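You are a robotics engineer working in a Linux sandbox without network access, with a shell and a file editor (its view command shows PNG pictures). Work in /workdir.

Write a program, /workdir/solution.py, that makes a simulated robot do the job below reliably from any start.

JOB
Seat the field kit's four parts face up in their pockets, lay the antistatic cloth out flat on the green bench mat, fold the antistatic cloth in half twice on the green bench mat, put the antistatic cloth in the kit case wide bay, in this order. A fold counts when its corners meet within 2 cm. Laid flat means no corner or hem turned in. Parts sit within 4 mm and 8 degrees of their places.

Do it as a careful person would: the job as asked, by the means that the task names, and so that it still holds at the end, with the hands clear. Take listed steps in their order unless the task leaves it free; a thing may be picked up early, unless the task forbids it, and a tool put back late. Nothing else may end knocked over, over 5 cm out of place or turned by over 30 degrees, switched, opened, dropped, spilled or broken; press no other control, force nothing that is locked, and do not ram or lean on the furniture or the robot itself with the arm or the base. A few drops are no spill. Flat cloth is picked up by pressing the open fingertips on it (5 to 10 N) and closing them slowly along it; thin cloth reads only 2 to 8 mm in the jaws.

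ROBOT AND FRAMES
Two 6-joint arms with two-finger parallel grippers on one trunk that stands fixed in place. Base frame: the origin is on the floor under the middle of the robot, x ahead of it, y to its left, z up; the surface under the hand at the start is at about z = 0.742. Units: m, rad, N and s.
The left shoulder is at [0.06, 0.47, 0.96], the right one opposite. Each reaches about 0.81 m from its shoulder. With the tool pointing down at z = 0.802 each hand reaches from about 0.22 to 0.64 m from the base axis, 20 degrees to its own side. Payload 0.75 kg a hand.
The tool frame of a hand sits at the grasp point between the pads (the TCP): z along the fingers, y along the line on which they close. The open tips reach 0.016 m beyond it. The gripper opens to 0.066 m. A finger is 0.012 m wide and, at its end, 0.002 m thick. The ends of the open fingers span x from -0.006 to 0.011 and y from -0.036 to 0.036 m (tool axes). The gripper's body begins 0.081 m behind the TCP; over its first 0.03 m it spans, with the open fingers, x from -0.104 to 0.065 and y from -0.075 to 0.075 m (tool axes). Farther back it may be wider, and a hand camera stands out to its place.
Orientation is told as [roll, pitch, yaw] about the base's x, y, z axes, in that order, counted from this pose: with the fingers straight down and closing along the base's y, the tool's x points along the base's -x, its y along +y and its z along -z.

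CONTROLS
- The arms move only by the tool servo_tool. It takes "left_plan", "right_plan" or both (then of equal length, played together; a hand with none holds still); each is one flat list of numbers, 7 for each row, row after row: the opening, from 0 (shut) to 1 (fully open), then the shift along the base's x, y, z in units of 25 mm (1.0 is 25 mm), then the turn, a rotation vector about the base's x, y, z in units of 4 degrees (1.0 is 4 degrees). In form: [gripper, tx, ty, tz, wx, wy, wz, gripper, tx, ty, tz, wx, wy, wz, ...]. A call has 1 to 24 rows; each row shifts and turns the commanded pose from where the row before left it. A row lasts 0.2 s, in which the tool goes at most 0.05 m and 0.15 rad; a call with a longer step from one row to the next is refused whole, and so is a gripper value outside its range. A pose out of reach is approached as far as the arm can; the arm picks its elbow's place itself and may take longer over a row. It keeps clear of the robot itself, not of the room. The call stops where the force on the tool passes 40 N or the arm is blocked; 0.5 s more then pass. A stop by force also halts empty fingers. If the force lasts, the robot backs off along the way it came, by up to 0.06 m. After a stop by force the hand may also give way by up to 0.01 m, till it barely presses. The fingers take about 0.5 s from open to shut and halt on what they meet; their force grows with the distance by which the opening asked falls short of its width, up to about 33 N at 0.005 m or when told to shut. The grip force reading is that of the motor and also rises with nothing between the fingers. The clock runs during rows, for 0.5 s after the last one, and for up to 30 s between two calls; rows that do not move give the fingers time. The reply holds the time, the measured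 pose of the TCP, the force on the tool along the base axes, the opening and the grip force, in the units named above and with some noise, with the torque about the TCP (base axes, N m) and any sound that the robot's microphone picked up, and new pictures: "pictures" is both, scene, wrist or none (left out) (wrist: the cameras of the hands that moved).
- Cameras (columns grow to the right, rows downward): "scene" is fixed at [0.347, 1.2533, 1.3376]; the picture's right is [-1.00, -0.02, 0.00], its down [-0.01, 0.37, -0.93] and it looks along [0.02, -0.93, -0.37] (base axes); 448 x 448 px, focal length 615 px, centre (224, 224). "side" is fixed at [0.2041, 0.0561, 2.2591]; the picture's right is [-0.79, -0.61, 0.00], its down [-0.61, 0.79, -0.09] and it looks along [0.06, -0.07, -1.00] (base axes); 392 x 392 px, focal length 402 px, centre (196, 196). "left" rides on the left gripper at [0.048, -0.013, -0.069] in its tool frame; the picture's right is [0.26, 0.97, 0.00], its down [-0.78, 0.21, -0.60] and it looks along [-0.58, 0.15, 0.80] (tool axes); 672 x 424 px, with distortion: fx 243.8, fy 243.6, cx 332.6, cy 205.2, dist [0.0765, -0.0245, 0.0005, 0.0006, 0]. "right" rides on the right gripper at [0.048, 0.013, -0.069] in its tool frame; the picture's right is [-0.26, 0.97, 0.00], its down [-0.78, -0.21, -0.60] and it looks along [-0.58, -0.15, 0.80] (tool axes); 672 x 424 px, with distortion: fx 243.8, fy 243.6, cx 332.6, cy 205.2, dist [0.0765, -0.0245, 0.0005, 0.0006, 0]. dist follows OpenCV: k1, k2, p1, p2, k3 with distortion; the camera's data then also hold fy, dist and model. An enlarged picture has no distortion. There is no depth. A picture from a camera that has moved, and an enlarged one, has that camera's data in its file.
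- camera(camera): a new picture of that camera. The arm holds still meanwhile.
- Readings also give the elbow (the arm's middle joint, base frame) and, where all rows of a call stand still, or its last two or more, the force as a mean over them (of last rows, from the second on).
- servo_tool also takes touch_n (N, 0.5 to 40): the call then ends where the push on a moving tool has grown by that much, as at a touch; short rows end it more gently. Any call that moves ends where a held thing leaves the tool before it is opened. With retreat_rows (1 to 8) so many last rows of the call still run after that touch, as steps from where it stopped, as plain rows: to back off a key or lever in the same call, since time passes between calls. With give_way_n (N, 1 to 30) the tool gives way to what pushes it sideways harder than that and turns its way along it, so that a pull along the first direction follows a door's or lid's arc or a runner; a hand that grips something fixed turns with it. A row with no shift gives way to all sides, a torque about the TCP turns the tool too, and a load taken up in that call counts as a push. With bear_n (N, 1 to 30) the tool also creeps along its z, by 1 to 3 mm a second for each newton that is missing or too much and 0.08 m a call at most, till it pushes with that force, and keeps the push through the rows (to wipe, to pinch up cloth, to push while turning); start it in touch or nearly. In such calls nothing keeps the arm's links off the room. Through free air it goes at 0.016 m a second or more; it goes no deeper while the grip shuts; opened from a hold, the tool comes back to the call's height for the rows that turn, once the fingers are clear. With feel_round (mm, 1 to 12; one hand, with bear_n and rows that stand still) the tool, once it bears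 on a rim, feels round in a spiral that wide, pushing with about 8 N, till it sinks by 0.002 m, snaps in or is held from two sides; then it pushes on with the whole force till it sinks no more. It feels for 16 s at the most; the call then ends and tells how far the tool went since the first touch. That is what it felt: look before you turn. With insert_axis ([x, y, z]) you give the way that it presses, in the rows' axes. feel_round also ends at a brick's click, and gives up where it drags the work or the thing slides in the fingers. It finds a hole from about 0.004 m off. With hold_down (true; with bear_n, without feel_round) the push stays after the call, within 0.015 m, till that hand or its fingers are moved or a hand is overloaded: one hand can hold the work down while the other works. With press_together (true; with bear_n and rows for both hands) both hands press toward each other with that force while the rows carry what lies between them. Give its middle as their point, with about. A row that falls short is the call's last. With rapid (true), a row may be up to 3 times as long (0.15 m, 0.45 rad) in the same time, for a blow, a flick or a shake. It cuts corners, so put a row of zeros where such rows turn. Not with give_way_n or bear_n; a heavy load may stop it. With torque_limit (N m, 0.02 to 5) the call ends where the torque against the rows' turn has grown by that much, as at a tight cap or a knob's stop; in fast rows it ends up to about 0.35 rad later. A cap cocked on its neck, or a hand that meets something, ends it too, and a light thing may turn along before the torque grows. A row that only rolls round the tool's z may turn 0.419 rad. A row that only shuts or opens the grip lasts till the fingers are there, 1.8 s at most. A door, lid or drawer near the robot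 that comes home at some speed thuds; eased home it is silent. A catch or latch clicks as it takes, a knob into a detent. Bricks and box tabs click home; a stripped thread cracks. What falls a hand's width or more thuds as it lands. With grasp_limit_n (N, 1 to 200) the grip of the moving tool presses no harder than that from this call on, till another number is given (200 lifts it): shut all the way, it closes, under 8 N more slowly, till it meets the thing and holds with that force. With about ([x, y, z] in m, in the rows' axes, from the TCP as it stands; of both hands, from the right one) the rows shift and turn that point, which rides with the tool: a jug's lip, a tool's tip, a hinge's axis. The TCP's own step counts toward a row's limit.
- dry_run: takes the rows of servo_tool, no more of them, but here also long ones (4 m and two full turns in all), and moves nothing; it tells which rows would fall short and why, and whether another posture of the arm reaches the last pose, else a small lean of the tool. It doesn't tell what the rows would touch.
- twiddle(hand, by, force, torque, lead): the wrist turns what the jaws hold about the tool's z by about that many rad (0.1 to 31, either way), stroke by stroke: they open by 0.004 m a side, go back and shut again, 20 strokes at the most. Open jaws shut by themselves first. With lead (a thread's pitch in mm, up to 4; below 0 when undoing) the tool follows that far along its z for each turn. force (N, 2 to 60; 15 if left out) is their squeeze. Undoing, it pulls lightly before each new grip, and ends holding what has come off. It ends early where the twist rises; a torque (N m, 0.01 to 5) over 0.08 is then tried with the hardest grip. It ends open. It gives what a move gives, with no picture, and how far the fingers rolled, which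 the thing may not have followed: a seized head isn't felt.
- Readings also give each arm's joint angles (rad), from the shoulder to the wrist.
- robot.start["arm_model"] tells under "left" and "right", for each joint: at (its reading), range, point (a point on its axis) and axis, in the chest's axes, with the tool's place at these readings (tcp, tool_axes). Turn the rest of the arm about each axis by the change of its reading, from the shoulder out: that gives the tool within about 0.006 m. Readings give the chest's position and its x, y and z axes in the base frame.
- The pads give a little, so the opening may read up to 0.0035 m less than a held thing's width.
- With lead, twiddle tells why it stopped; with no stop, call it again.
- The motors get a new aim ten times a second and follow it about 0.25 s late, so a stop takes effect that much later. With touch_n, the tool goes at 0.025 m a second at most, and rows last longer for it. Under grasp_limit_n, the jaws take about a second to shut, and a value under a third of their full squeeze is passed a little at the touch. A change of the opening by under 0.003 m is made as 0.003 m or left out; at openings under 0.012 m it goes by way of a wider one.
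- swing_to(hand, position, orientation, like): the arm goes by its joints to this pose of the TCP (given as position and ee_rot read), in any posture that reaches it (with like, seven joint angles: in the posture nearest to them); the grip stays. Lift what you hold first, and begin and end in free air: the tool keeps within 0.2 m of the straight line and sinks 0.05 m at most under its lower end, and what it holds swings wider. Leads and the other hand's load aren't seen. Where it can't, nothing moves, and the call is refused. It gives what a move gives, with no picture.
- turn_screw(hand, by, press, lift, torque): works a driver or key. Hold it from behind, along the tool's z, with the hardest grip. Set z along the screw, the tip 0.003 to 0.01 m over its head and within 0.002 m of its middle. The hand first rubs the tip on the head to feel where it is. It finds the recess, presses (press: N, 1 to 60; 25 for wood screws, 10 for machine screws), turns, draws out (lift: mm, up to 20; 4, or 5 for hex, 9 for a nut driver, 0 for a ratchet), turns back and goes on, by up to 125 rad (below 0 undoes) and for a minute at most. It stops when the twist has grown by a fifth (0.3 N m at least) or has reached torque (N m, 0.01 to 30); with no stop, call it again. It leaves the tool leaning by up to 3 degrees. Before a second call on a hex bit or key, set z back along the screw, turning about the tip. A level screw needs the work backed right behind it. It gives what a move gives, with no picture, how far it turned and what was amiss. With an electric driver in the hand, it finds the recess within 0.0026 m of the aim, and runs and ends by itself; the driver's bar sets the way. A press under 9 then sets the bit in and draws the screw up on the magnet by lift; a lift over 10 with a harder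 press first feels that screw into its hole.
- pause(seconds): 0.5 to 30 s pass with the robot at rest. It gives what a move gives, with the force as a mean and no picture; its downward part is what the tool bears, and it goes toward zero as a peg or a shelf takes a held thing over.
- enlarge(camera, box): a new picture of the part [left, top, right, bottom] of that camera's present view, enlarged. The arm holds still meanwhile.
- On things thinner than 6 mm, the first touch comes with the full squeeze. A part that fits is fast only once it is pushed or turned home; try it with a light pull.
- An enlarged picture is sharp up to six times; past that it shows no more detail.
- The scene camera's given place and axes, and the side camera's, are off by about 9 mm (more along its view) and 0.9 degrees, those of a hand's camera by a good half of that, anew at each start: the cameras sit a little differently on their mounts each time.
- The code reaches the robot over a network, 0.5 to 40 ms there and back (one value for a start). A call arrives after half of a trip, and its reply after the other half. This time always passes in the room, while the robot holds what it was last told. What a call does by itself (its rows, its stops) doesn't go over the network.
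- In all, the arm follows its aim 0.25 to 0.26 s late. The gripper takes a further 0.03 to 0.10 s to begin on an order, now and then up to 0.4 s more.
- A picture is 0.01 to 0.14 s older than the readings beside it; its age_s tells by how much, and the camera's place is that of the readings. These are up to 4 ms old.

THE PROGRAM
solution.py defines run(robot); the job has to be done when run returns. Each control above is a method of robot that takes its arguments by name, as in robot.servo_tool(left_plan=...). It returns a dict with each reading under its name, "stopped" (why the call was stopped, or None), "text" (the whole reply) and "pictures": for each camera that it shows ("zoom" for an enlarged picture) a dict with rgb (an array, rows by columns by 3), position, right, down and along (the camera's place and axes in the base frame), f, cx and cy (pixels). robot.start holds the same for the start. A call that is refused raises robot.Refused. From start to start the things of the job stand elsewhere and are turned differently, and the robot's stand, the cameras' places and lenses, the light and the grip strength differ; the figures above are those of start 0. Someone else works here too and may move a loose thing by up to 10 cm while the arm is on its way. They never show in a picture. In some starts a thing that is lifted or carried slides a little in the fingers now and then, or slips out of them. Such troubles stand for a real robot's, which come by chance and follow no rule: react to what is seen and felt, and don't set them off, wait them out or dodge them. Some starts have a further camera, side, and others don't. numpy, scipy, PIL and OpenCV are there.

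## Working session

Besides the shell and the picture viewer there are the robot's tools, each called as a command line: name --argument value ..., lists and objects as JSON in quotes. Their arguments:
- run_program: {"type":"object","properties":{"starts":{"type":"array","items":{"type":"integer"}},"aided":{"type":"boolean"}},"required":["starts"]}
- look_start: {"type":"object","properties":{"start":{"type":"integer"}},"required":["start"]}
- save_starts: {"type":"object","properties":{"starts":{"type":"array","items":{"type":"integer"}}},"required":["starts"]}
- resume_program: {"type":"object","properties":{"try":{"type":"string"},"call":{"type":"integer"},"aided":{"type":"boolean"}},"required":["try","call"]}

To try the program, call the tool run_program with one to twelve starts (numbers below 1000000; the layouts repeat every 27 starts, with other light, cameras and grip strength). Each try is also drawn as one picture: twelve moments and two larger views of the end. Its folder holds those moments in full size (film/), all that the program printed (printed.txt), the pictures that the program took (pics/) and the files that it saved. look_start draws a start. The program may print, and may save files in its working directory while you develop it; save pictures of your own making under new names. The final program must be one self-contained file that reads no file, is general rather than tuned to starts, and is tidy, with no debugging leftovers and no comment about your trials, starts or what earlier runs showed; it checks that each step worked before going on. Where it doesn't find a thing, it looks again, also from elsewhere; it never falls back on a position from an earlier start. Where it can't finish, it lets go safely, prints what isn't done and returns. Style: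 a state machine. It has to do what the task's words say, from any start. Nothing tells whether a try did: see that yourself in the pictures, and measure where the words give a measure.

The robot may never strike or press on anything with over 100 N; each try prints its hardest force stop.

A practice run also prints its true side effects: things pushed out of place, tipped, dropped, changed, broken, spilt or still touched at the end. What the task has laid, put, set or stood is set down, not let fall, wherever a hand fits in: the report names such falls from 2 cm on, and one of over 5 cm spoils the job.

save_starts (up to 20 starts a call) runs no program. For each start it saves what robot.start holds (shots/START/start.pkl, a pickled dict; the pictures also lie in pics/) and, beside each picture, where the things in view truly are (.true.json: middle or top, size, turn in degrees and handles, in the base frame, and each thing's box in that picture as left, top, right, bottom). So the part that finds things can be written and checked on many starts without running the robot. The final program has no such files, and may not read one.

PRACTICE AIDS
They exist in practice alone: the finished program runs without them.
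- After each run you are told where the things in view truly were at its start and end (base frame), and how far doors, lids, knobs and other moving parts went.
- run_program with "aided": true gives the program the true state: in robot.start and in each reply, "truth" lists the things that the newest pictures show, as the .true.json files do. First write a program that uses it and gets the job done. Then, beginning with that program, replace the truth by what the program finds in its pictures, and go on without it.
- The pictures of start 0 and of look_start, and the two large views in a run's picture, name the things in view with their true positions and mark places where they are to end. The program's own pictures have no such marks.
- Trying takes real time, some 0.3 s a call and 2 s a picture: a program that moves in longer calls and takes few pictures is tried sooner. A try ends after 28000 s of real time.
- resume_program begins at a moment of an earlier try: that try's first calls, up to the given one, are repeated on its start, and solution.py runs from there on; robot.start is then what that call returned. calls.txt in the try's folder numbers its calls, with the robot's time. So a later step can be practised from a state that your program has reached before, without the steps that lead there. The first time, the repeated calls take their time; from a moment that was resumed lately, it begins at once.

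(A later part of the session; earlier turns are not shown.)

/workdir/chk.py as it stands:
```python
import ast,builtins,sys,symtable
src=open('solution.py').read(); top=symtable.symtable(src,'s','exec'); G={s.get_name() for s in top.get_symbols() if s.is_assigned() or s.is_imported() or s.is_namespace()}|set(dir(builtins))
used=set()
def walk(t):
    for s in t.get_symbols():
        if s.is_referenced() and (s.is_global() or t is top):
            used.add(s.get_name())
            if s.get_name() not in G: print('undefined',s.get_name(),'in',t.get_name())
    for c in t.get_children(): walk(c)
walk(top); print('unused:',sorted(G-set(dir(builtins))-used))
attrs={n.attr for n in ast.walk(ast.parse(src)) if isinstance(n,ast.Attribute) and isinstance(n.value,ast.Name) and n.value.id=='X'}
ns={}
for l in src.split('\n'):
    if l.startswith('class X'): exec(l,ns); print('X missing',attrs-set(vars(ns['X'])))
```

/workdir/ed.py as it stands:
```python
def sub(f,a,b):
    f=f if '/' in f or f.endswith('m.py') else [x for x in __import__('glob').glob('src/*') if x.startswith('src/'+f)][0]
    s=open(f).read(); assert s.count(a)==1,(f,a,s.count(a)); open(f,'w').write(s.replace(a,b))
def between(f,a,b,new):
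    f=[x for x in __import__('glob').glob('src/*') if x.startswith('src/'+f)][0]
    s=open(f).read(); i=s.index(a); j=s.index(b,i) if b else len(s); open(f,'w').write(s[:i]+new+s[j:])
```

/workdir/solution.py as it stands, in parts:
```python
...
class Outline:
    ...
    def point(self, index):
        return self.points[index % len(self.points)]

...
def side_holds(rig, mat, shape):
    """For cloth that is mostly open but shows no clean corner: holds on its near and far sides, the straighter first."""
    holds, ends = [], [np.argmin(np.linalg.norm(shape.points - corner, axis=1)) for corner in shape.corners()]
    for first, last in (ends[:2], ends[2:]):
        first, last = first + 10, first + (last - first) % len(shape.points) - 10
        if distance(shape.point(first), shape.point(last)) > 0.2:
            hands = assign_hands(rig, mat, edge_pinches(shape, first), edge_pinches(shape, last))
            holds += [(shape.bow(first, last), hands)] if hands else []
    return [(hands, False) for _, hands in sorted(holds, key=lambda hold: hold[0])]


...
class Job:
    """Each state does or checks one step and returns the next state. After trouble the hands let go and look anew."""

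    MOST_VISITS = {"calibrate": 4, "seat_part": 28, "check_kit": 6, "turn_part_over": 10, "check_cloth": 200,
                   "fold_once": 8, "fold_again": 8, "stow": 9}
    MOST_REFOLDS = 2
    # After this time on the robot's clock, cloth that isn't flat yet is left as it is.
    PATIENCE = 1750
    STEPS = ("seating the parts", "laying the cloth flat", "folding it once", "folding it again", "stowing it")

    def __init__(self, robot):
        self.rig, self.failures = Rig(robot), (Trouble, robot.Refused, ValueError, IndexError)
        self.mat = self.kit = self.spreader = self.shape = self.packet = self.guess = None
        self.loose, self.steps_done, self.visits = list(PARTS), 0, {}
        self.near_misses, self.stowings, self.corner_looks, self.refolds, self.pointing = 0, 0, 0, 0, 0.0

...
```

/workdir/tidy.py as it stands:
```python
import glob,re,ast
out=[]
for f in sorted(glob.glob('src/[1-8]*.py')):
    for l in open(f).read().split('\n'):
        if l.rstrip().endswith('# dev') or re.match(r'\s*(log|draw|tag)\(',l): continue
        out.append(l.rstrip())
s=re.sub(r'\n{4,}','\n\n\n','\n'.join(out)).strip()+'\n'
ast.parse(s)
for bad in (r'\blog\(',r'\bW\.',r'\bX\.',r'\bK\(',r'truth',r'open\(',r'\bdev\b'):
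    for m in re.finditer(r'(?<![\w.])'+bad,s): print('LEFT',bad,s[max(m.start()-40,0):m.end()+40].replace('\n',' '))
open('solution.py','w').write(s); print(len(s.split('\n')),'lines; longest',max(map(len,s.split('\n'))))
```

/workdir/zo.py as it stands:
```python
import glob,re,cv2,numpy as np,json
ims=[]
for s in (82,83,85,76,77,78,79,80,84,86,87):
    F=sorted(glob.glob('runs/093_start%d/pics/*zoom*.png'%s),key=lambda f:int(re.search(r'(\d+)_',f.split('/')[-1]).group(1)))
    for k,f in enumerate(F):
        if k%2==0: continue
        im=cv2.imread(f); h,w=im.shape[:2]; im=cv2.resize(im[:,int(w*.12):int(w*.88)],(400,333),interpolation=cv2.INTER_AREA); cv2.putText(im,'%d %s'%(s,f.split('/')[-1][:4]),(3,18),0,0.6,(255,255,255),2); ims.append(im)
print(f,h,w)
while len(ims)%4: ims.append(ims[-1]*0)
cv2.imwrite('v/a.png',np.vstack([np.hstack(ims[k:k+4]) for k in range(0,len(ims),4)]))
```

View /workdir/v/a.png

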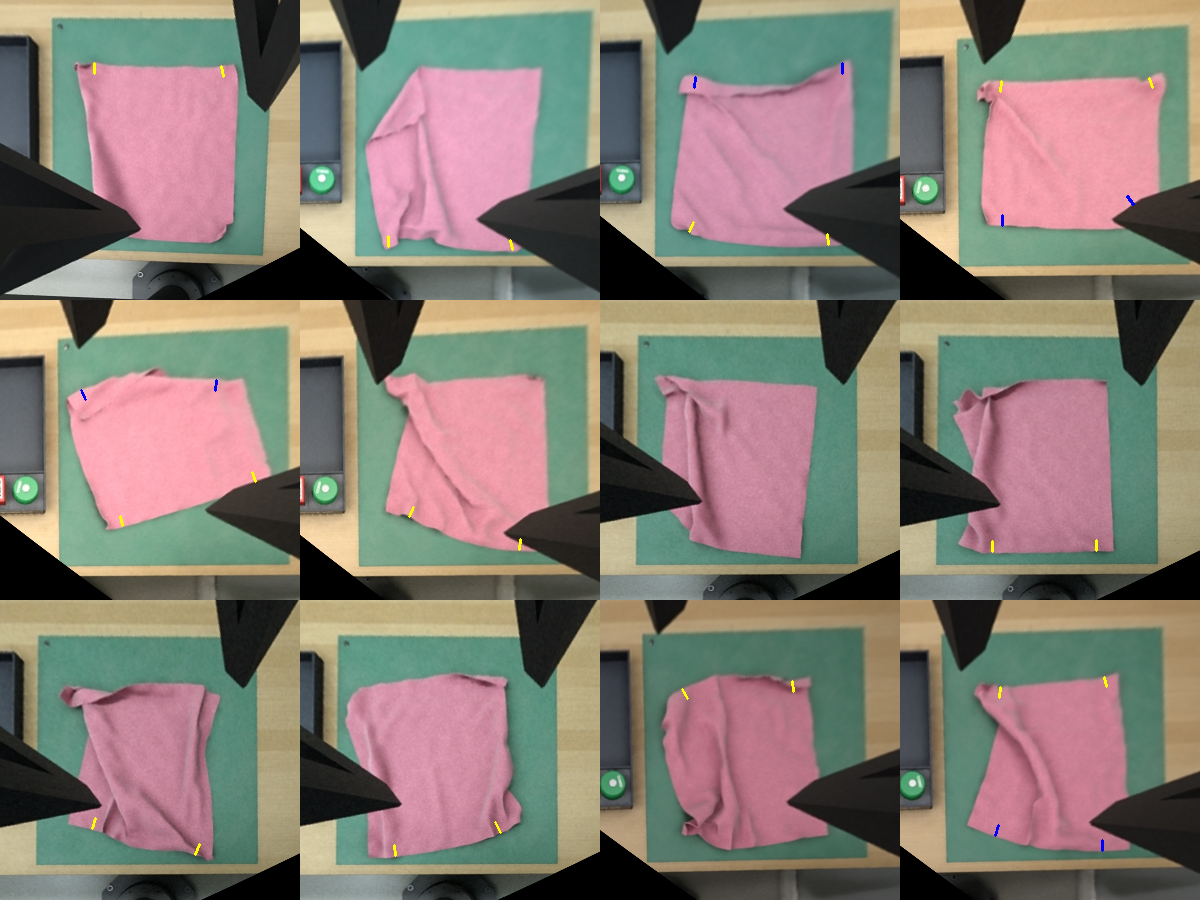

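```bash
cd /workdir; python - <<'E'
from ed import *
sub('60','shape.point(last)) > 0.2:','shape.point(last)) > 0.16:')
sub('80','PATIENCE = 1750','PATIENCE = 2000')
E
python tidy.py; python chk.py; sed -n '/^class Job/,/def recover/p' solution.py; cp solution.py tidy_094.py
```

```text
2214 lines; longest 147
unused: ['run']
class Job:
    """Each state does or checks one step and returns the next state. After trouble the hands let go and look anew."""

    MOST_VISITS = {"calibrate": 4, "seat_part": 28, "check_kit": 6, "turn_part_over": 10, "check_cloth": 200,
                   "fold_once": 8, "fold_again": 8, "stow": 9}
    MOST_REFOLDS = 2
    # After this time on the robot's clock, cloth that isn't flat yet is left as it is.
    PATIENCE = 2000
    STEPS = ("seating the parts", "laying the cloth flat", "folding it once", "folding it again", "stowing it")

    def __init__(self, robot):
        self.rig, self.failures = Rig(robot), (Trouble, robot.Refused, ValueError, IndexError)
        self.mat = self.kit = self.spreader = self.shape = self.packet = self.guess = None
        self.loose, self.steps_done, self.visits = list(PARTS), 0, {}
        self.near_misses, self.stowings, self.corner_looks, self.refolds, self.pointing = 0, 0, 0, 0, 0.0

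    def run(self):
        state = self.calibrate
        while state:
            name = state.__name__
            self.visits[name] = self.visits.get(name, 0) + 1
            if self.visits[name] > self.MOST_VISITS.get(name, np.inf) or (name == "spread" and self.rig.clock > self.PATIENCE):
                break
            try:
                state = state()
            except self.failures as trouble:
                print("%s: %s" % (name, str(trouble)[:70]))
                state = self.recover(state)
        self.clear_hands()
        print("not done: " + ", ".join(self.STEPS[self.steps_done:]) if self.steps_done < len(self.STEPS) else "done")

    def recover(self, state):
```

run_program --starts '[88,89,90,91,92,93,94,95,96,97,98,99]'

```text
start 88: the program ran to its end; ended at 1903 s after 1623 calls; force stops 0; side effects: none; picture: runs/094_start88/film.png
truly, at the start (base frame, m): strap tester middle [0.316, 0.26, 0.757], turned -85.0 degrees; earthing block middle [0.376, 0.431, 0.759], turned 3.0 degrees; fuse pack middle [0.318, 0.404, 0.757], turned 97.0 degrees; cord reel middle [0.317, 0.186, 0.756], turned -98.0 degrees; antistatic cloth middle [0.535, -0.512, 0.76], its own corners [[0.428, -0.522, 0.741], [0.539, -0.45, 0.741], [0.601, -0.59, 0.741], [0.514, -0.586, 0.748]], 27% lying open; green bench mat top [0.5, -0.09, 0.742], turned -90.0 degrees; kit case wide bay top [0.565, 0.272, 0.744], turned -90.0 degrees; kit case middle [0.528, 0.272, 0.753], turned -180.0 degrees
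truly, at the end (base frame, m): strap tester middle [0.409, 0.345, 0.765], turned 0.0 degrees; earthing block middle [0.411, 0.286, 0.767], turned 0.0 degrees; fuse pack middle [0.411, 0.245, 0.765], turned -180.0 degrees; cord reel middle [0.411, 0.196, 0.764], turned -56.0 degrees; antistatic cloth middle [0.56, 0.28, 0.75], its own corners [[0.628, 0.18, 0.745], [0.612, 0.194, 0.746], [0.634, 0.179, 0.75], [0.634, 0.237, 0.751]], 27% lying open; green bench mat top [0.5, -0.09, 0.742], turned -90.0 degrees; kit case wide bay top [0.559, 0.271, 0.744], turned -90.0 degrees; red tape gun middle [0.484, 0.595, 0.769], turned 8.0 degrees; kit case middle [0.522, 0.271, 0.753], turned -180.0 degrees
truly, parts that move: shipping carton right bottom flap turns from 90 (shut) to 0 (open) degrees: -0 at the start, -0 to -0 on the way, -0 at the end; shipping carton right wall turns from 90 (shut) to 0 (open) degrees: 2 at the start, 2 to 2 on the way, 2 at the end; shipping carton back bottom flap turns from 90 (shut) to 0 (open) degrees: 0 at the start, 0 to 0 on the way, 0 at the end; shipping carton back wall turns from 90 (shut) to 0 (open) degrees: 178 at the start, 178 to 178 on the way, 178 at the end; shipping carton right top flap turns from 90 (shut) to 0 (open) degrees: -0 at the start, -0 to -0 on the way, -0 at the end; shipping carton back top flap turns from 90 (shut) to 0 (open) degrees: 0 at the start, 0 to 0 on the way, 0 at the end
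seat_part: the fuse pack isn't where it was
the cloth lies in the bay, but its corners don't meet
not done: folding it again, stowing it

start 89: the program ran to its end; ended at 878 s after 765 calls; force stops 1, the hardest at 40 N; side effects: none; picture: runs/094_start89/film.png
truly, at the start (base frame, m): strap tester middle [0.319, 0.242, 0.757], turned -68.0 degrees; earthing block middle [0.305, 0.331, 0.759], turned 131.0 degrees; fuse pack middle [0.354, 0.471, 0.757], turned 96.0 degrees; cord reel middle [0.298, 0.161, 0.756], turned 58.0 degrees; antistatic cloth middle [0.493, -0.432, 0.758], its own corners [[0.383, -0.421, 0.741], [0.474, -0.37, 0.743], [0.561, -0.511, 0.741], [0.468, -0.517, 0.763]], 25% lying open; green bench mat top [0.501, -0.09, 0.742], turned -90.0 degrees; kit case wide bay top [0.565, 0.272, 0.744], turned -90.0 degrees; kit case middle [0.528, 0.272, 0.753], turned -180.0 degrees
truly, at the end (base frame, m): strap tester middle [0.417, 0.347, 0.765], turned 0.0 degrees; earthing block middle [0.416, 0.288, 0.767], turned 180.0 degrees; fuse pack middle [0.416, 0.247, 0.765], turned -180.0 degrees; cord reel middle [0.417, 0.197, 0.764], turned 103.0 degrees; antistatic cloth middle [0.567, 0.256, 0.748], its own corners [[0.65, 0.175, 0.754], [0.646, 0.169, 0.756], [0.652, 0.19, 0.755], [0.651, 0.175, 0.752]], 26% lying open; green bench mat top [0.501, -0.09, 0.742], turned -90.0 degrees; kit case wide bay top [0.565, 0.272, 0.744], turned -90.0 degrees; red tape gun middle [0.484, 0.595, 0.769], turned 8.0 degrees
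truly, parts that move: shipping carton right bottom flap turns from 90 (shut) to 0 (open) degrees: -0 at the start, -0 to -0 on the way, -0 at the end; shipping carton right wall turns from 90 (shut) to 0 (open) degrees: 2 at the start, 2 to 2 on the way, 2 at the end; shipping carton back bottom flap turns from 90 (shut) to 0 (open) degrees: 0 at the start, 0 to 0 on the way, 0 at the end; shipping carton back wall turns from 90 (shut) to 0 (open) degrees: 178 at the start, 178 to 178 on the way, 178 at the end; shipping carton right top flap turns from 90 (shut) to 0 (open) degrees: -0 at the start, -0 to -0 on the way, -0 at the end; shipping carton back top flap turns from 90 (shut) to 0 (open) degrees: 0 at the start, 0 to 0 on the way, 0 at the end
done

start 90: the program ran to its end; ended at 1273 s after 1109 calls; force stops 0; side effects: none; picture: runs/094_start90/film.png
truly, at the start (base frame, m): strap tester middle [0.321, 0.417, 0.757], turned 47.0 degrees; earthing block middle [0.328, 0.279, 0.759], turned -89.0 degrees; fuse pack middle [0.3, 0.185, 0.757], turned 32.0 degrees; cord reel middle [0.316, 0.122, 0.756], turned -90.0 degrees; antistatic cloth middle [0.504, -0.512, 0.76], its own corners [[0.387, -0.538, 0.741], [0.475, -0.454, 0.741], [0.59, -0.57, 0.741], [0.527, -0.661, 0.741]], 30% lying open; green bench mat top [0.5, -0.14, 0.742], turned -90.0 degrees; kit case wide bay top [0.565, 0.222, 0.744], turned -90.0 degrees; kit case middle [0.528, 0.222, 0.753], turned -180.0 degrees
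truly, at the end (base frame, m): strap tester middle [0.416, 0.296, 0.765], turned 0.0 degrees; earthing block middle [0.417, 0.237, 0.767], turned -90.0 degrees; fuse pack middle [0.417, 0.196, 0.765], turned 0.0 degrees; cord reel middle [0.419, 0.145, 0.764], turned -33.0 degrees; antistatic cloth middle [0.561, 0.219, 0.748], its own corners [[0.635, 0.134, 0.759], [0.627, 0.125, 0.745], [0.616, 0.122, 0.747], [0.628, 0.133, 0.76]], 26% lying open; green bench mat top [0.5, -0.14, 0.742], turned -90.0 degrees; kit case wide bay top [0.565, 0.222, 0.744], turned -90.0 degrees; red tape gun middle [0.484, 0.545, 0.769], turned 8.0 degrees; shipping carton back bottom flap middle [0.337, 0.785, 0.751], turned to 0.0 degrees (shut 90.0, open 0.0)
truly, parts that move: shipping carton back bottom flap turns from 90 (shut) to 0 (open) degrees: 0 at the start, 0 to 0 on the way, 0 at the end; shipping carton right wall turns from 90 (shut) to 0 (open) degrees: 2 at the start, 2 to 2 on the way, 2 at the end; shipping carton right bottom flap turns from 90 (shut) to 0 (open) degrees: -0 at the start, -0 to -0 on the way, -0 at the end; shipping carton back wall turns from 90 (shut) to 0 (open) degrees: 178 at the start, 178 to 178 on the way, 178 at the end; shipping carton right top flap turns from 90 (shut) to 0 (open) degrees: -0 at the start, -0 to -0 on the way, -0 at the end; shipping carton back top flap turns from 90 (shut) to 0 (open) degrees: 0 at the start, 0 to 0 on the way, 0 at the end
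done

start 91: the program ran to its end; ended at 826 s after 817 calls; force stops 4, the hardest at 40 N; side effects: none; picture: runs/094_start91/film.png
truly, at the start (base frame, m): strap tester middle [0.31, 0.348, 0.757], turned 80.0 degrees; earthing block middle [0.333, 0.474, 0.759], turned 82.0 degrees; fuse pack middle [0.463, 0.44, 0.757], turned 137.0 degrees; cord reel middle [0.316, 0.174, 0.756], turned 153.0 degrees; antistatic cloth middle [0.469, -0.418, 0.756], its own corners [[0.344, -0.394, 0.741], [0.481, -0.368, 0.741], [0.533, -0.514, 0.741], [0.419, -0.506, 0.741]], 29% lying open; green bench mat top [0.501, -0.09, 0.742], turned -90.0 degrees; kit case wide bay top [0.565, 0.272, 0.744], turned -90.0 degrees; kit case middle [0.528, 0.272, 0.753], turned -180.0 degrees; red tape gun middle [0.484, 0.595, 0.769], turned 8.0 degrees
truly, at the end (base frame, m): strap tester middle [0.416, 0.348, 0.765], turned 179.0 degrees; earthing block middle [0.416, 0.291, 0.767], turned 90.0 degrees; fuse pack middle [0.416, 0.249, 0.765], turned -180.0 degrees; cord reel middle [0.416, 0.197, 0.764], turned -165.0 degrees; antistatic cloth middle [0.558, 0.267, 0.748], its own corners [[0.632, 0.176, 0.745], [0.633, 0.194, 0.761], [0.633, 0.173, 0.75], [0.629, 0.175, 0.747]], 26% lying open; green bench mat top [0.501, -0.09, 0.742], turned -90.0 degrees; kit case wide bay top [0.565, 0.273, 0.744], turned -90.0 degrees; red tape gun middle [0.484, 0.595, 0.769], turned 8.0 degrees; kit case middle [0.528, 0.273, 0.753], turned 180.0 degrees
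truly, parts that move: shipping carton right wall turns from 90 (shut) to 0 (open) degrees: 2 at the start, 2 to 2 on the way, 2 at the end; shipping carton right top flap turns from 90 (shut) to 0 (open) degrees: -0 at the start, -0 to -0 on the way, -0 at the end; shipping carton right bottom flap turns from 90 (shut) to 0 (open) degrees: -0 at the start, -0 to -0 on the way, -0 at the end; shipping carton back wall turns from 90 (shut) to 0 (open) degrees: 178 at the start, 178 to 178 on the way, 178 at the end; shipping carton back top flap turns from 90 (shut) to 0 (open) degrees: 0 at the start, 0 to 0 on the way, 0 at the end; shipping carton back bottom flap turns from 90 (shut) to 0 (open) degrees: 0 at the start, 0 to 0 on the way, 0 at the end
seat_part: the fuse pack isn't where it was
seat_part: the strap tester isn't where it was
seat_part: the fuse pack isn't to be seen
seat_part: the fuse pack isn't to be seen
seat_part: the fuse pack isn't to be seen
seat_part: the fuse pack isn't to be seen
seat_part: the fuse pack isn't to be seen
seat_part: the fuse pack isn't to be seen
done

start 92: the program ran to its end; ended at 571 s after 537 calls; force stops 0; side effects: none; picture: runs/094_start92/film.png
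truly, at the start (base frame, m): strap tester middle [0.33, 0.26, 0.757], turned -84.0 degrees; earthing block middle [0.341, 0.45, 0.759], turned -131.0 degrees; fuse pack middle [0.316, 0.361, 0.757], turned -65.0 degrees; cord reel middle [0.305, 0.181, 0.756], turned 57.0 degrees; antistatic cloth middle [0.458, -0.533, 0.76], its own corners [[0.358, -0.523, 0.741], [0.457, -0.471, 0.741], [0.497, -0.631, 0.741], [0.423, -0.649, 0.764]], 28% lying open; green bench mat top [0.5, -0.09, 0.742], turned -90.0 degrees; kit case wide bay top [0.565, 0.272, 0.744], turned -90.0 degrees; kit case middle [0.528, 0.272, 0.753], turned -180.0 degrees
truly, at the end (base frame, m): strap tester middle [0.416, 0.347, 0.765], turned 0.0 degrees; earthing block middle [0.416, 0.289, 0.767], turned -90.0 degrees; fuse pack middle [0.416, 0.247, 0.765], turned 0.0 degrees; cord reel middle [0.417, 0.196, 0.764], turned 101.0 degrees; antistatic cloth middle [0.564, 0.279, 0.748], its own corners [[0.642, 0.199, 0.745], [0.637, 0.196, 0.746], [0.635, 0.179, 0.745], [0.627, 0.187, 0.756]], 26% lying open; green bench mat top [0.5, -0.09, 0.742], turned -90.0 degrees; kit case wide bay top [0.565, 0.272, 0.744], turned -90.0 degrees; red tape gun middle [0.484, 0.595, 0.769], turned 8.0 degrees
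truly, parts that move: shipping carton right bottom flap turns from 90 (shut) to 0 (open) degrees: -0 at the start, -0 to -0 on the way, -0 at the end; shipping carton right wall turns from 90 (shut) to 0 (open) degrees: 2 at the start, 2 to 2 on the way, 2 at the end; shipping carton back bottom flap turns from 90 (shut) to 0 (open) degrees: 0 at the start, 0 to 0 on the way, 0 at the end; shipping carton back wall turns from 90 (shut) to 0 (open) degrees: 178 at the start, 178 to 178 on the way, 178 at the end; shipping carton right top flap turns from 90 (shut) to 0 (open) degrees: -0 at the start, -0 to -0 on the way, -0 at the end; shipping carton back top flap turns from 90 (shut) to 0 (open) degrees: 0 at the start, 0 to 0 on the way, 0 at the end
done

start 93: the program ran to its end; ended at 1546 s after 1290 calls; force stops 0; side effects: none; picture: runs/094_start93/film.png
truly, at the start (base frame, m): strap tester middle [0.32, 0.197, 0.757], turned -82.0 degrees; earthing block middle [0.335, 0.269, 0.759], turned -113.0 degrees; fuse pack middle [0.312, 0.35, 0.757], turned -10.0 degrees; cord reel middle [0.311, 0.121, 0.756], turned -88.0 degrees; antistatic cloth middle [0.438, -0.51, 0.757], its own corners [[0.334, -0.463, 0.741], [0.451, -0.441, 0.741], [0.49, -0.614, 0.741], [0.452, -0.535, 0.778]], 24% lying open; green bench mat top [0.5, -0.14, 0.742], turned -90.0 degrees; kit case wide bay top [0.565, 0.222, 0.744], turned -90.0 degrees; kit case middle [0.528, 0.222, 0.753], turned -180.0 degrees
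truly, at the end (base frame, m): strap tester middle [0.415, 0.297, 0.765], turned 0.0 degrees; earthing block middle [0.416, 0.238, 0.767], turned -90.0 degrees; fuse pack middle [0.415, 0.197, 0.765], turned 0.0 degrees; cord reel middle [0.415, 0.146, 0.764], turned -35.0 degrees; antistatic cloth middle [0.558, 0.212, 0.748], its own corners [[0.623, 0.117, 0.745], [0.622, 0.122, 0.76], [0.634, 0.132, 0.761], [0.616, 0.132, 0.748]], 26% lying open; green bench mat top [0.5, -0.14, 0.742], turned -90.0 degrees; kit case wide bay top [0.564, 0.222, 0.744], turned -90.0 degrees; red tape gun middle [0.484, 0.545, 0.769], turned 8.0 degrees
truly, parts that move: shipping carton right wall turns from 90 (shut) to 0 (open) degrees: 2 at the start, 2 to 2 on the way, 2 at the end; shipping carton right bottom flap turns from 90 (shut) to 0 (open) degrees: -0 at the start, -0 to -0 on the way, -0 at the end; shipping carton back bottom flap turns from 90 (shut) to 0 (open) degrees: 0 at the start, 0 to 0 on the way, 0 at the end; shipping carton right top flap turns from 90 (shut) to 0 (open) degrees: -0 at the start, -0 to -0 on the way, -0 at the end; shipping carton back wall turns from 90 (shut) to 0 (open) degrees: 178 at the start, 178 to 178 on the way, 178 at the end
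seat_part: the fuse pack isn't where it was
done

start 94: the program ran to its end; ended at 1492 s after 1288 calls; force stops 0; side effects: none; picture: runs/094_start94/film.png
truly, at the start (base frame, m): strap tester middle [0.311, 0.242, 0.757], turned -88.0 degrees; earthing block middle [0.332, 0.414, 0.759], turned -90.0 degrees; fuse pack middle [0.299, 0.345, 0.757], turned -122.0 degrees; cord reel middle [0.316, 0.172, 0.756], turned -90.0 degrees; antistatic cloth middle [0.479, -0.472, 0.757], its own corners [[0.373, -0.465, 0.741], [0.496, -0.429, 0.741], [0.53, -0.574, 0.741], [0.436, -0.572, 0.747]], 28% lying open; green bench mat top [0.5, -0.09, 0.742], turned -90.0 degrees; kit case wide bay top [0.565, 0.272, 0.744], turned -90.0 degrees; kit case middle [0.528, 0.272, 0.753], turned -180.0 degrees
truly, at the end (base frame, m): strap tester middle [0.416, 0.347, 0.765], turned 0.0 degrees; earthing block middle [0.416, 0.29, 0.767], turned -90.0 degrees; fuse pack middle [0.417, 0.248, 0.765], turned 180.0 degrees; cord reel middle [0.416, 0.198, 0.764], turned -44.0 degrees; antistatic cloth middle [0.565, 0.262, 0.748], its own corners [[0.644, 0.181, 0.757], [0.636, 0.167, 0.751], [0.633, 0.17, 0.749], [0.64, 0.174, 0.752]], 26% lying open; green bench mat top [0.5, -0.09, 0.742], turned -90.0 degrees; kit case wide bay top [0.565, 0.272, 0.744], turned -90.0 degrees; red tape gun middle [0.484, 0.595, 0.769], turned 8.0 degrees; kit case middle [0.528, 0.272, 0.753], turned 180.0 degrees
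truly, parts that move: shipping carton right bottom flap turns from 90 (shut) to 0 (open) degrees: -0 at the start, -0 to -0 on the way, -0 at the end; shipping carton right wall turns from 90 (shut) to 0 (open) degrees: 2 at the start, 2 to 2 on the way, 2 at the end; shipping carton back bottom flap turns from 90 (shut) to 0 (open) degrees: 0 at the start, 0 to 0 on the way, 0 at the end; shipping carton back wall turns from 90 (shut) to 0 (open) degrees: 178 at the start, 178 to 178 on the way, 178 at the end; shipping carton right top flap turns from 90 (shut) to 0 (open) degrees: -0 at the start, -0 to -0 on the way, -0 at the end
done

start 95: the program ran to its end; ended at 2031 s after 1719 calls; force stops 0; side effects: none; picture: runs/094_start95/film.png
truly, at the start (base frame, m): strap tester middle [0.306, 0.25, 0.757], turned -99.0 degrees; earthing block middle [0.303, 0.337, 0.759], turned -164.0 degrees; fuse pack middle [0.291, 0.463, 0.757], turned -109.0 degrees; cord reel middle [0.316, 0.172, 0.756], turned -90.0 degrees; antistatic cloth middle [0.554, -0.473, 0.758], its own corners [[0.439, -0.484, 0.741], [0.517, -0.416, 0.741], [0.649, -0.538, 0.741], [0.56, -0.508, 0.785]], 30% lying open; green bench mat top [0.501, -0.09, 0.742], turned -90.0 degrees; kit case wide bay top [0.565, 0.272, 0.744], turned -90.0 degrees; kit case middle [0.528, 0.272, 0.753], turned -180.0 degrees
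truly, at the end (base frame, m): strap tester middle [0.416, 0.347, 0.765], turned 0.0 degrees; earthing block middle [0.417, 0.288, 0.767], turned -180.0 degrees; fuse pack middle [0.416, 0.247, 0.765], turned -180.0 degrees; cord reel middle [0.419, 0.196, 0.764], turned -44.0 degrees; antistatic cloth middle [0.399, -0.068, 0.75], its own corners [[0.485, -0.034, 0.743], [0.385, -0.251, 0.757], [0.432, -0.235, 0.743], [0.43, 0.03, 0.75]], 46% lying open; green bench mat top [0.501, -0.09, 0.742], turned -90.0 degrees; kit case wide bay top [0.565, 0.272, 0.744], turned -90.0 degrees; red tape gun middle [0.484, 0.595, 0.769], turned 8.0 degrees
truly, parts that move: shipping carton right bottom flap turns from 90 (shut) to 0 (open) degrees: -0 at the start, -0 to -0 on the way, -0 at the end; shipping carton right wall turns from 90 (shut) to 0 (open) degrees: 2 at the start, 2 to 2 on the way, 2 at the end; shipping carton back bottom flap turns from 90 (shut) to 0 (open) degrees: 0 at the start, 0 to 0 on the way, 0 at the end; shipping carton back wall turns from 90 (shut) to 0 (open) degrees: 178 at the start, 178 to 178 on the way, 178 at the end; shipping carton right top flap turns from 90 (shut) to 0 (open) degrees: -0 at the start, -0 to -0 on the way, -0 at the end; shipping carton back top flap turns from 90 (shut) to 0 (open) degrees: 0 at the start, 0 to 0 on the way, 0 at the end
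not done: laying the cloth flat, folding it once, folding it again, stowing it

start 96: the program ran to its end; ended at 634 s after 567 calls; force stops 0; side effects: none; picture: runs/094_start96/film.png
truly, at the start (base frame, m): strap tester middle [0.433, 0.44, 0.757], turned 127.0 degrees; earthing block middle [0.303, 0.289, 0.759], turned -92.0 degrees; fuse pack middle [0.315, 0.428, 0.757], turned 168.0 degrees; cord reel middle [0.319, 0.181, 0.756], turned 135.0 degrees; antistatic cloth middle [0.525, -0.394, 0.758], its own corners [[0.406, -0.391, 0.741], [0.524, -0.341, 0.741], [0.601, -0.467, 0.741], [0.533, -0.441, 0.784]], 25% lying open; green bench mat top [0.5, -0.09, 0.742], turned -90.0 degrees; kit case wide bay top [0.565, 0.272, 0.744], turned -90.0 degrees; kit case middle [0.528, 0.272, 0.753], turned -180.0 degrees
truly, at the end (base frame, m): strap tester middle [0.416, 0.348, 0.765], turned 180.0 degrees; earthing block middle [0.416, 0.29, 0.767], turned -90.0 degrees; fuse pack middle [0.416, 0.248, 0.765], turned 180.0 degrees; cord reel middle [0.416, 0.198, 0.764], turned 175.0 degrees; antistatic cloth middle [0.564, 0.272, 0.748], its own corners [[0.634, 0.185, 0.766], [0.639, 0.189, 0.752], [0.632, 0.178, 0.75], [0.634, 0.177, 0.752]], 26% lying open; green bench mat top [0.5, -0.09, 0.742], turned -90.0 degrees; kit case wide bay top [0.565, 0.273, 0.744], turned -90.0 degrees; red tape gun middle [0.484, 0.595, 0.769], turned 8.0 degrees
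truly, parts that move: shipping carton right bottom flap turns from 90 (shut) to 0 (open) degrees: -0 at the start, -0 to -0 on the way, -0 at the end; shipping carton right wall turns from 90 (shut) to 0 (open) degrees: 2 at the start, 2 to 2 on the way, 2 at the end; shipping carton back bottom flap turns from 90 (shut) to 0 (open) degrees: 0 at the start, 0 to 0 on the way, 0 at the end; shipping carton back wall turns from 90 (shut) to 0 (open) degrees: 178 at the start, 178 to 178 on the way, 178 at the end; shipping carton right top flap turns from 90 (shut) to 0 (open) degrees: -0 at the start, -0 to -0 on the way, -0 at the end; shipping carton back top flap turns from 90 (shut) to 0 (open) degrees: 0 at the start, 0 to 0 on the way, 0 at the end
done

start 97: the program ran to its end; ended at 867 s after 756 calls; force stops 0; side effects: none; picture: runs/094_start97/film.png
truly, at the start (base frame, m): strap tester middle [0.347, 0.232, 0.757], turned -86.0 degrees; earthing block middle [0.361, 0.359, 0.759], turned -35.0 degrees; fuse pack middle [0.368, 0.448, 0.757], turned 132.0 degrees; cord reel middle [0.357, 0.157, 0.756], turned -164.0 degrees; antistatic cloth middle [0.479, -0.503, 0.758], its own corners [[0.369, -0.473, 0.741], [0.478, -0.444, 0.741], [0.548, -0.602, 0.741], [0.445, -0.567, 0.751]], 27% lying open; green bench mat top [0.55, -0.09, 0.742], turned -90.0 degrees; kit case wide bay top [0.615, 0.272, 0.744], turned -90.0 degrees; kit case middle [0.578, 0.272, 0.753], turned -180.0 degrees
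truly, at the end (base frame, m): strap tester middle [0.463, 0.343, 0.765], turned 1.0 degrees; earthing block middle [0.464, 0.285, 0.767], turned 0.0 degrees; fuse pack middle [0.465, 0.243, 0.765], turned -179.0 degrees; cord reel middle [0.467, 0.192, 0.764], turned -124.0 degrees; antistatic cloth middle [0.612, 0.272, 0.749], its own corners [[0.681, 0.177, 0.748], [0.696, 0.187, 0.752], [0.696, 0.189, 0.745], [0.675, 0.197, 0.762]], 26% lying open; green bench mat top [0.55, -0.09, 0.742], turned -90.0 degrees; kit case wide bay top [0.613, 0.27, 0.744], turned -89.0 degrees; red tape gun middle [0.534, 0.595, 0.769], turned 8.0 degrees
truly, parts that move: shipping carton right bottom flap turns from 90 (shut) to 0 (open) degrees: -0 at the start, -0 to -0 on the way, -0 at the end; shipping carton right wall turns from 90 (shut) to 0 (open) degrees: 2 at the start, 2 to 2 on the way, 2 at the end; shipping carton back bottom flap turns from 90 (shut) to 0 (open) degrees: 0 at the start, 0 to 0 on the way, 0 at the end; shipping carton back wall turns from 90 (shut) to 0 (open) degrees: 178 at the start, 178 to 178 on the way, 178 at the end; shipping carton right top flap turns from 90 (shut) to 0 (open) degrees: -0 at the start, -0 to -0 on the way, -0 at the end; shipping carton back top flap turns from 90 (shut) to 0 (open) degrees: 0 at the start, 0 to 0 on the way, 0 at the end
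seat_part: the earthing block isn't where it was
done

start 98: the program ran to its end; ended at 814 s after 709 calls; force stops 0; side effects: none; picture: runs/094_start98/film.png
truly, at the start (base frame, m): strap tester middle [0.313, 0.3, 0.757], turned -85.0 degrees; earthing block middle [0.413, 0.451, 0.759], turned -77.0 degrees; fuse pack middle [0.301, 0.373, 0.757], turned -8.0 degrees; cord reel middle [0.312, 0.185, 0.756], turned -99.0 degrees; antistatic cloth middle [0.45, -0.503, 0.758], its own corners [[0.319, -0.489, 0.741], [0.443, -0.444, 0.741], [0.526, -0.598, 0.741], [0.433, -0.604, 0.741]], 27% lying open; green bench mat top [0.5, -0.09, 0.742], turned -90.0 degrees; kit case wide bay top [0.565, 0.272, 0.744], turned -90.0 degrees; kit case middle [0.528, 0.272, 0.753], turned -180.0 degrees
truly, at the end (base frame, m): strap tester middle [0.416, 0.347, 0.765], turned 0.0 degrees; earthing block middle [0.417, 0.289, 0.767], turned -89.0 degrees; fuse pack middle [0.416, 0.247, 0.765], turned 0.0 degrees; cord reel middle [0.418, 0.197, 0.764], turned -52.0 degrees; antistatic cloth middle [0.562, 0.275, 0.748], its own corners [[0.64, 0.186, 0.745], [0.62, 0.193, 0.761], [0.635, 0.181, 0.75], [0.633, 0.181, 0.745]], 26% lying open; green bench mat top [0.5, -0.09, 0.742], turned -90.0 degrees; kit case wide bay top [0.565, 0.272, 0.744], turned -90.0 degrees; red tape gun middle [0.484, 0.595, 0.769], turned 8.0 degrees
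truly, parts that move: shipping carton right bottom flap turns from 90 (shut) to 0 (open) degrees: -0 at the start, -0 to -0 on the way, -0 at the end; shipping carton right wall turns from 90 (shut) to 0 (open) degrees: 2 at the start, 2 to 2 on the way, 2 at the end; shipping carton right top flap turns from 90 (shut) to 0 (open) degrees: -0 at the start, -0 to -0 on the way, -0 at the end; shipping carton back wall turns from 90 (shut) to 0 (open) degrees: 178 at the start, 178 to 178 on the way, 178 at the end; shipping carton back bottom flap turns from 90 (shut) to 0 (open) degrees: 0 at the start, 0 to 0 on the way, 0 at the end; shipping carton back top flap turns from 90 (shut) to 0 (open) degrees: 0 at the start, 0 to 0 on the way, 0 at the end
done

start 99: the program ran to its end; ended at 963 s after 839 calls; force stops 0; side effects: none; picture: runs/094_start99/film.png
truly, at the start (base frame, m): strap tester middle [0.308, 0.228, 0.757], turned -104.0 degrees; earthing block middle [0.322, 0.442, 0.759], turned -69.0 degrees; fuse pack middle [0.337, 0.372, 0.757], turned -119.0 degrees; cord reel middle [0.325, 0.155, 0.756], turned 120.0 degrees; antistatic cloth middle [0.444, -0.499, 0.756], its own corners [[0.313, -0.501, 0.741], [0.419, -0.441, 0.741], [0.522, -0.579, 0.741], [0.445, -0.599, 0.744]], 28% lying open; green bench mat top [0.5, -0.09, 0.742], turned -90.0 degrees; kit case wide bay top [0.565, 0.272, 0.744], turned -90.0 degrees; kit case middle [0.528, 0.272, 0.753], turned -180.0 degrees
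truly, at the end (base frame, m): strap tester middle [0.416, 0.347, 0.765], turned -1.0 degrees; earthing block middle [0.416, 0.289, 0.767], turned -90.0 degrees; fuse pack middle [0.416, 0.247, 0.765], turned 0.0 degrees; cord reel middle [0.417, 0.197, 0.764], turned 165.0 degrees; antistatic cloth middle [0.56, 0.268, 0.748], its own corners [[0.632, 0.176, 0.745], [0.63, 0.175, 0.746], [0.629, 0.169, 0.751], [0.629, 0.186, 0.758]], 26% lying open; green bench mat top [0.5, -0.09, 0.742], turned -90.0 degrees; kit case wide bay top [0.565, 0.272, 0.744], turned -90.0 degrees; red tape gun middle [0.484, 0.595, 0.769], turned 8.0 degrees
truly, parts that move: shipping carton right bottom flap turns from 90 (shut) to 0 (open) degrees: -0 at the start, -0 to -0 on the way, -0 at the end; shipping carton right wall turns from 90 (shut) to 0 (open) degrees: 2 at the start, 2 to 2 on the way, 2 at the end; shipping carton back bottom flap turns from 90 (shut) to 0 (open) degrees: 0 at the start, 0 to 0 on the way, 0 at the end; shipping carton back wall turns from 90 (shut) to 0 (open) degrees: 178 at the start, 178 to 178 on the way, 178 at the end; shipping carton right top flap turns from 90 (shut) to 0 (open) degrees: -0 at the start, -0 to -0 on the way, -0 at the end; shipping carton back top flap turns from 90 (shut) to 0 (open) degrees: 0 at the start, 0 to 0 on the way, 0 at the end
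seat_part: the fuse pack isn't where it was
seat_part: the earthing block slipped out of the fingers
done
```

```bash
cd /workdir; cat > t2.py <<'E'
import numpy as np,itertools
D={88:[[0.628,0.18,0.745],[0.612,0.194,0.746],[0.634,0.179,0.75],[0.634,0.237,0.751]],
89:[[0.65,0.175,0.754],[0.646,0.169,0.756],[0.652,0.19,0.755],[0.651,0.175,0.752]],
90:[[0.635,0.134,0.759],[0.627,0.125,0.745],[0.616,0.122,0.747],[0.628,0.133,0.76]],
91:[[0.632,0.176,0.745],[0.633,0.194,0.761],[0.633,0.173,0.75],[0.629,0.175,0.747]],
92:[[0.642,0.199,0.745],[0.637,0.196,0.746],[0.635,0.179,0.745],[0.627,0.187,0.756]],
93:[[0.623,0.117,0.745],[0.622,0.122,0.76],[0.634,0.132,0.761],[0.616,0.132,0.748]],
94:[[0.644,0.181,0.757],[0.636,0.167,0.751],[0.633,0.17,0.749],[0.64,0.174,0.752]],
96:[[0.634,0.185,0.766],[0.639,0.189,0.752],[0.632,0.178,0.75],[0.634,0.177,0.752]],
97:[[0.681,0.177,0.748],[0.696,0.187,0.752],[0.696,0.189,0.745],[0.675,0.197,0.762]],
98:[[0.64,0.186,0.745],[0.62,0.193,0.761],[0.635,0.181,0.75],[0.633,0.181,0.745]],
99:[[0.632,0.176,0.745],[0.63,0.175,0.746],[0.629,0.169,0.751],[0.629,0.186,0.758]]}
for s,c in D.items():
    c=np.array(c)*1e3; d=c[:,None]-c
    print(s,'xy %.1f 3d %.1f from mean %.1f'%(np.linalg.norm(d[...,:2],axis=-1).max(),np.linalg.norm(d,axis=-1).max(),np.linalg.norm(c-c.mean(0),axis=1).max()))
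E
python t2.py; sed -i 's/for s in (82,83,85,76,77,78,79,80,84,86,87)/for s in range(88,100)/; s/093_/094_/' zo.py; sed -i 's/093_/094_/' ov.py; python ov.py 95 88; cp v/a.png v/b.png; python - <<'E'
import glob,re,cv2,numpy as np
ims=[]
for s in range(88,100):
    F=sorted(glob.glob('runs/094_start%d/pics/*zoom*.png'%s),key=lambda f:int(re.search(r'(\d+)_',f.split('/')[-1]).group(1)))
    print(s,[f.split('/')[-1][:-9] for f in F])
    for f in F[-1:]:
        im=cv2.imread(f); h,w=im.shape[:2]; im=cv2.resize(im[:,int(w*.12):int(w*.88)],(360,300),interpolation=cv2.INTER_AREA); cv2.putText(im,'%d'%s,(3,18),0,0.6,(255,255,255),2); ims.append(im)
while len(ims)%4: ims.append(ims[-1]*0)
cv2.imwrite('v/a.png',np.vstack([np.hstack(ims[k:k+4]) for k in range(0,len(ims),4)]))
E
```

```text
88 xy 58.0 3d 58.0 from mean 40.2
89 xy 21.8 3d 21.9 from mean 13.0
90 xy 22.5 3d 25.5 from mean 13.6
91 xy 21.0 3d 24.1 from mean 17.8
92 xy 21.2 3d 22.1 from mean 11.9
93 xy 18.6 3d 24.5 from mean 14.2
94 xy 16.1 3d 17.5 from mean 10.9
96 xy 13.0 3d 17.6 from mean 11.4
97 xy 23.3 3d 28.2 from mean 18.4
98 xy 21.2 3d 26.6 from mean 17.9
99 xy 17.0 3d 18.4 from mean 12.5
88 ['952', '1009', '1693']
89 ['762', '819']
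90 ['583', '639', '1114', '1171']
91 ['815', '870']
92 ['529', '584']
93 ['768', '827', '1302', '1356']
94 ['753', '810', '1297', '1352']
95 ['691']
96 ['561', '616']
97 ['753', '811']
98 ['705', '763']
99 ['840', '895']
```

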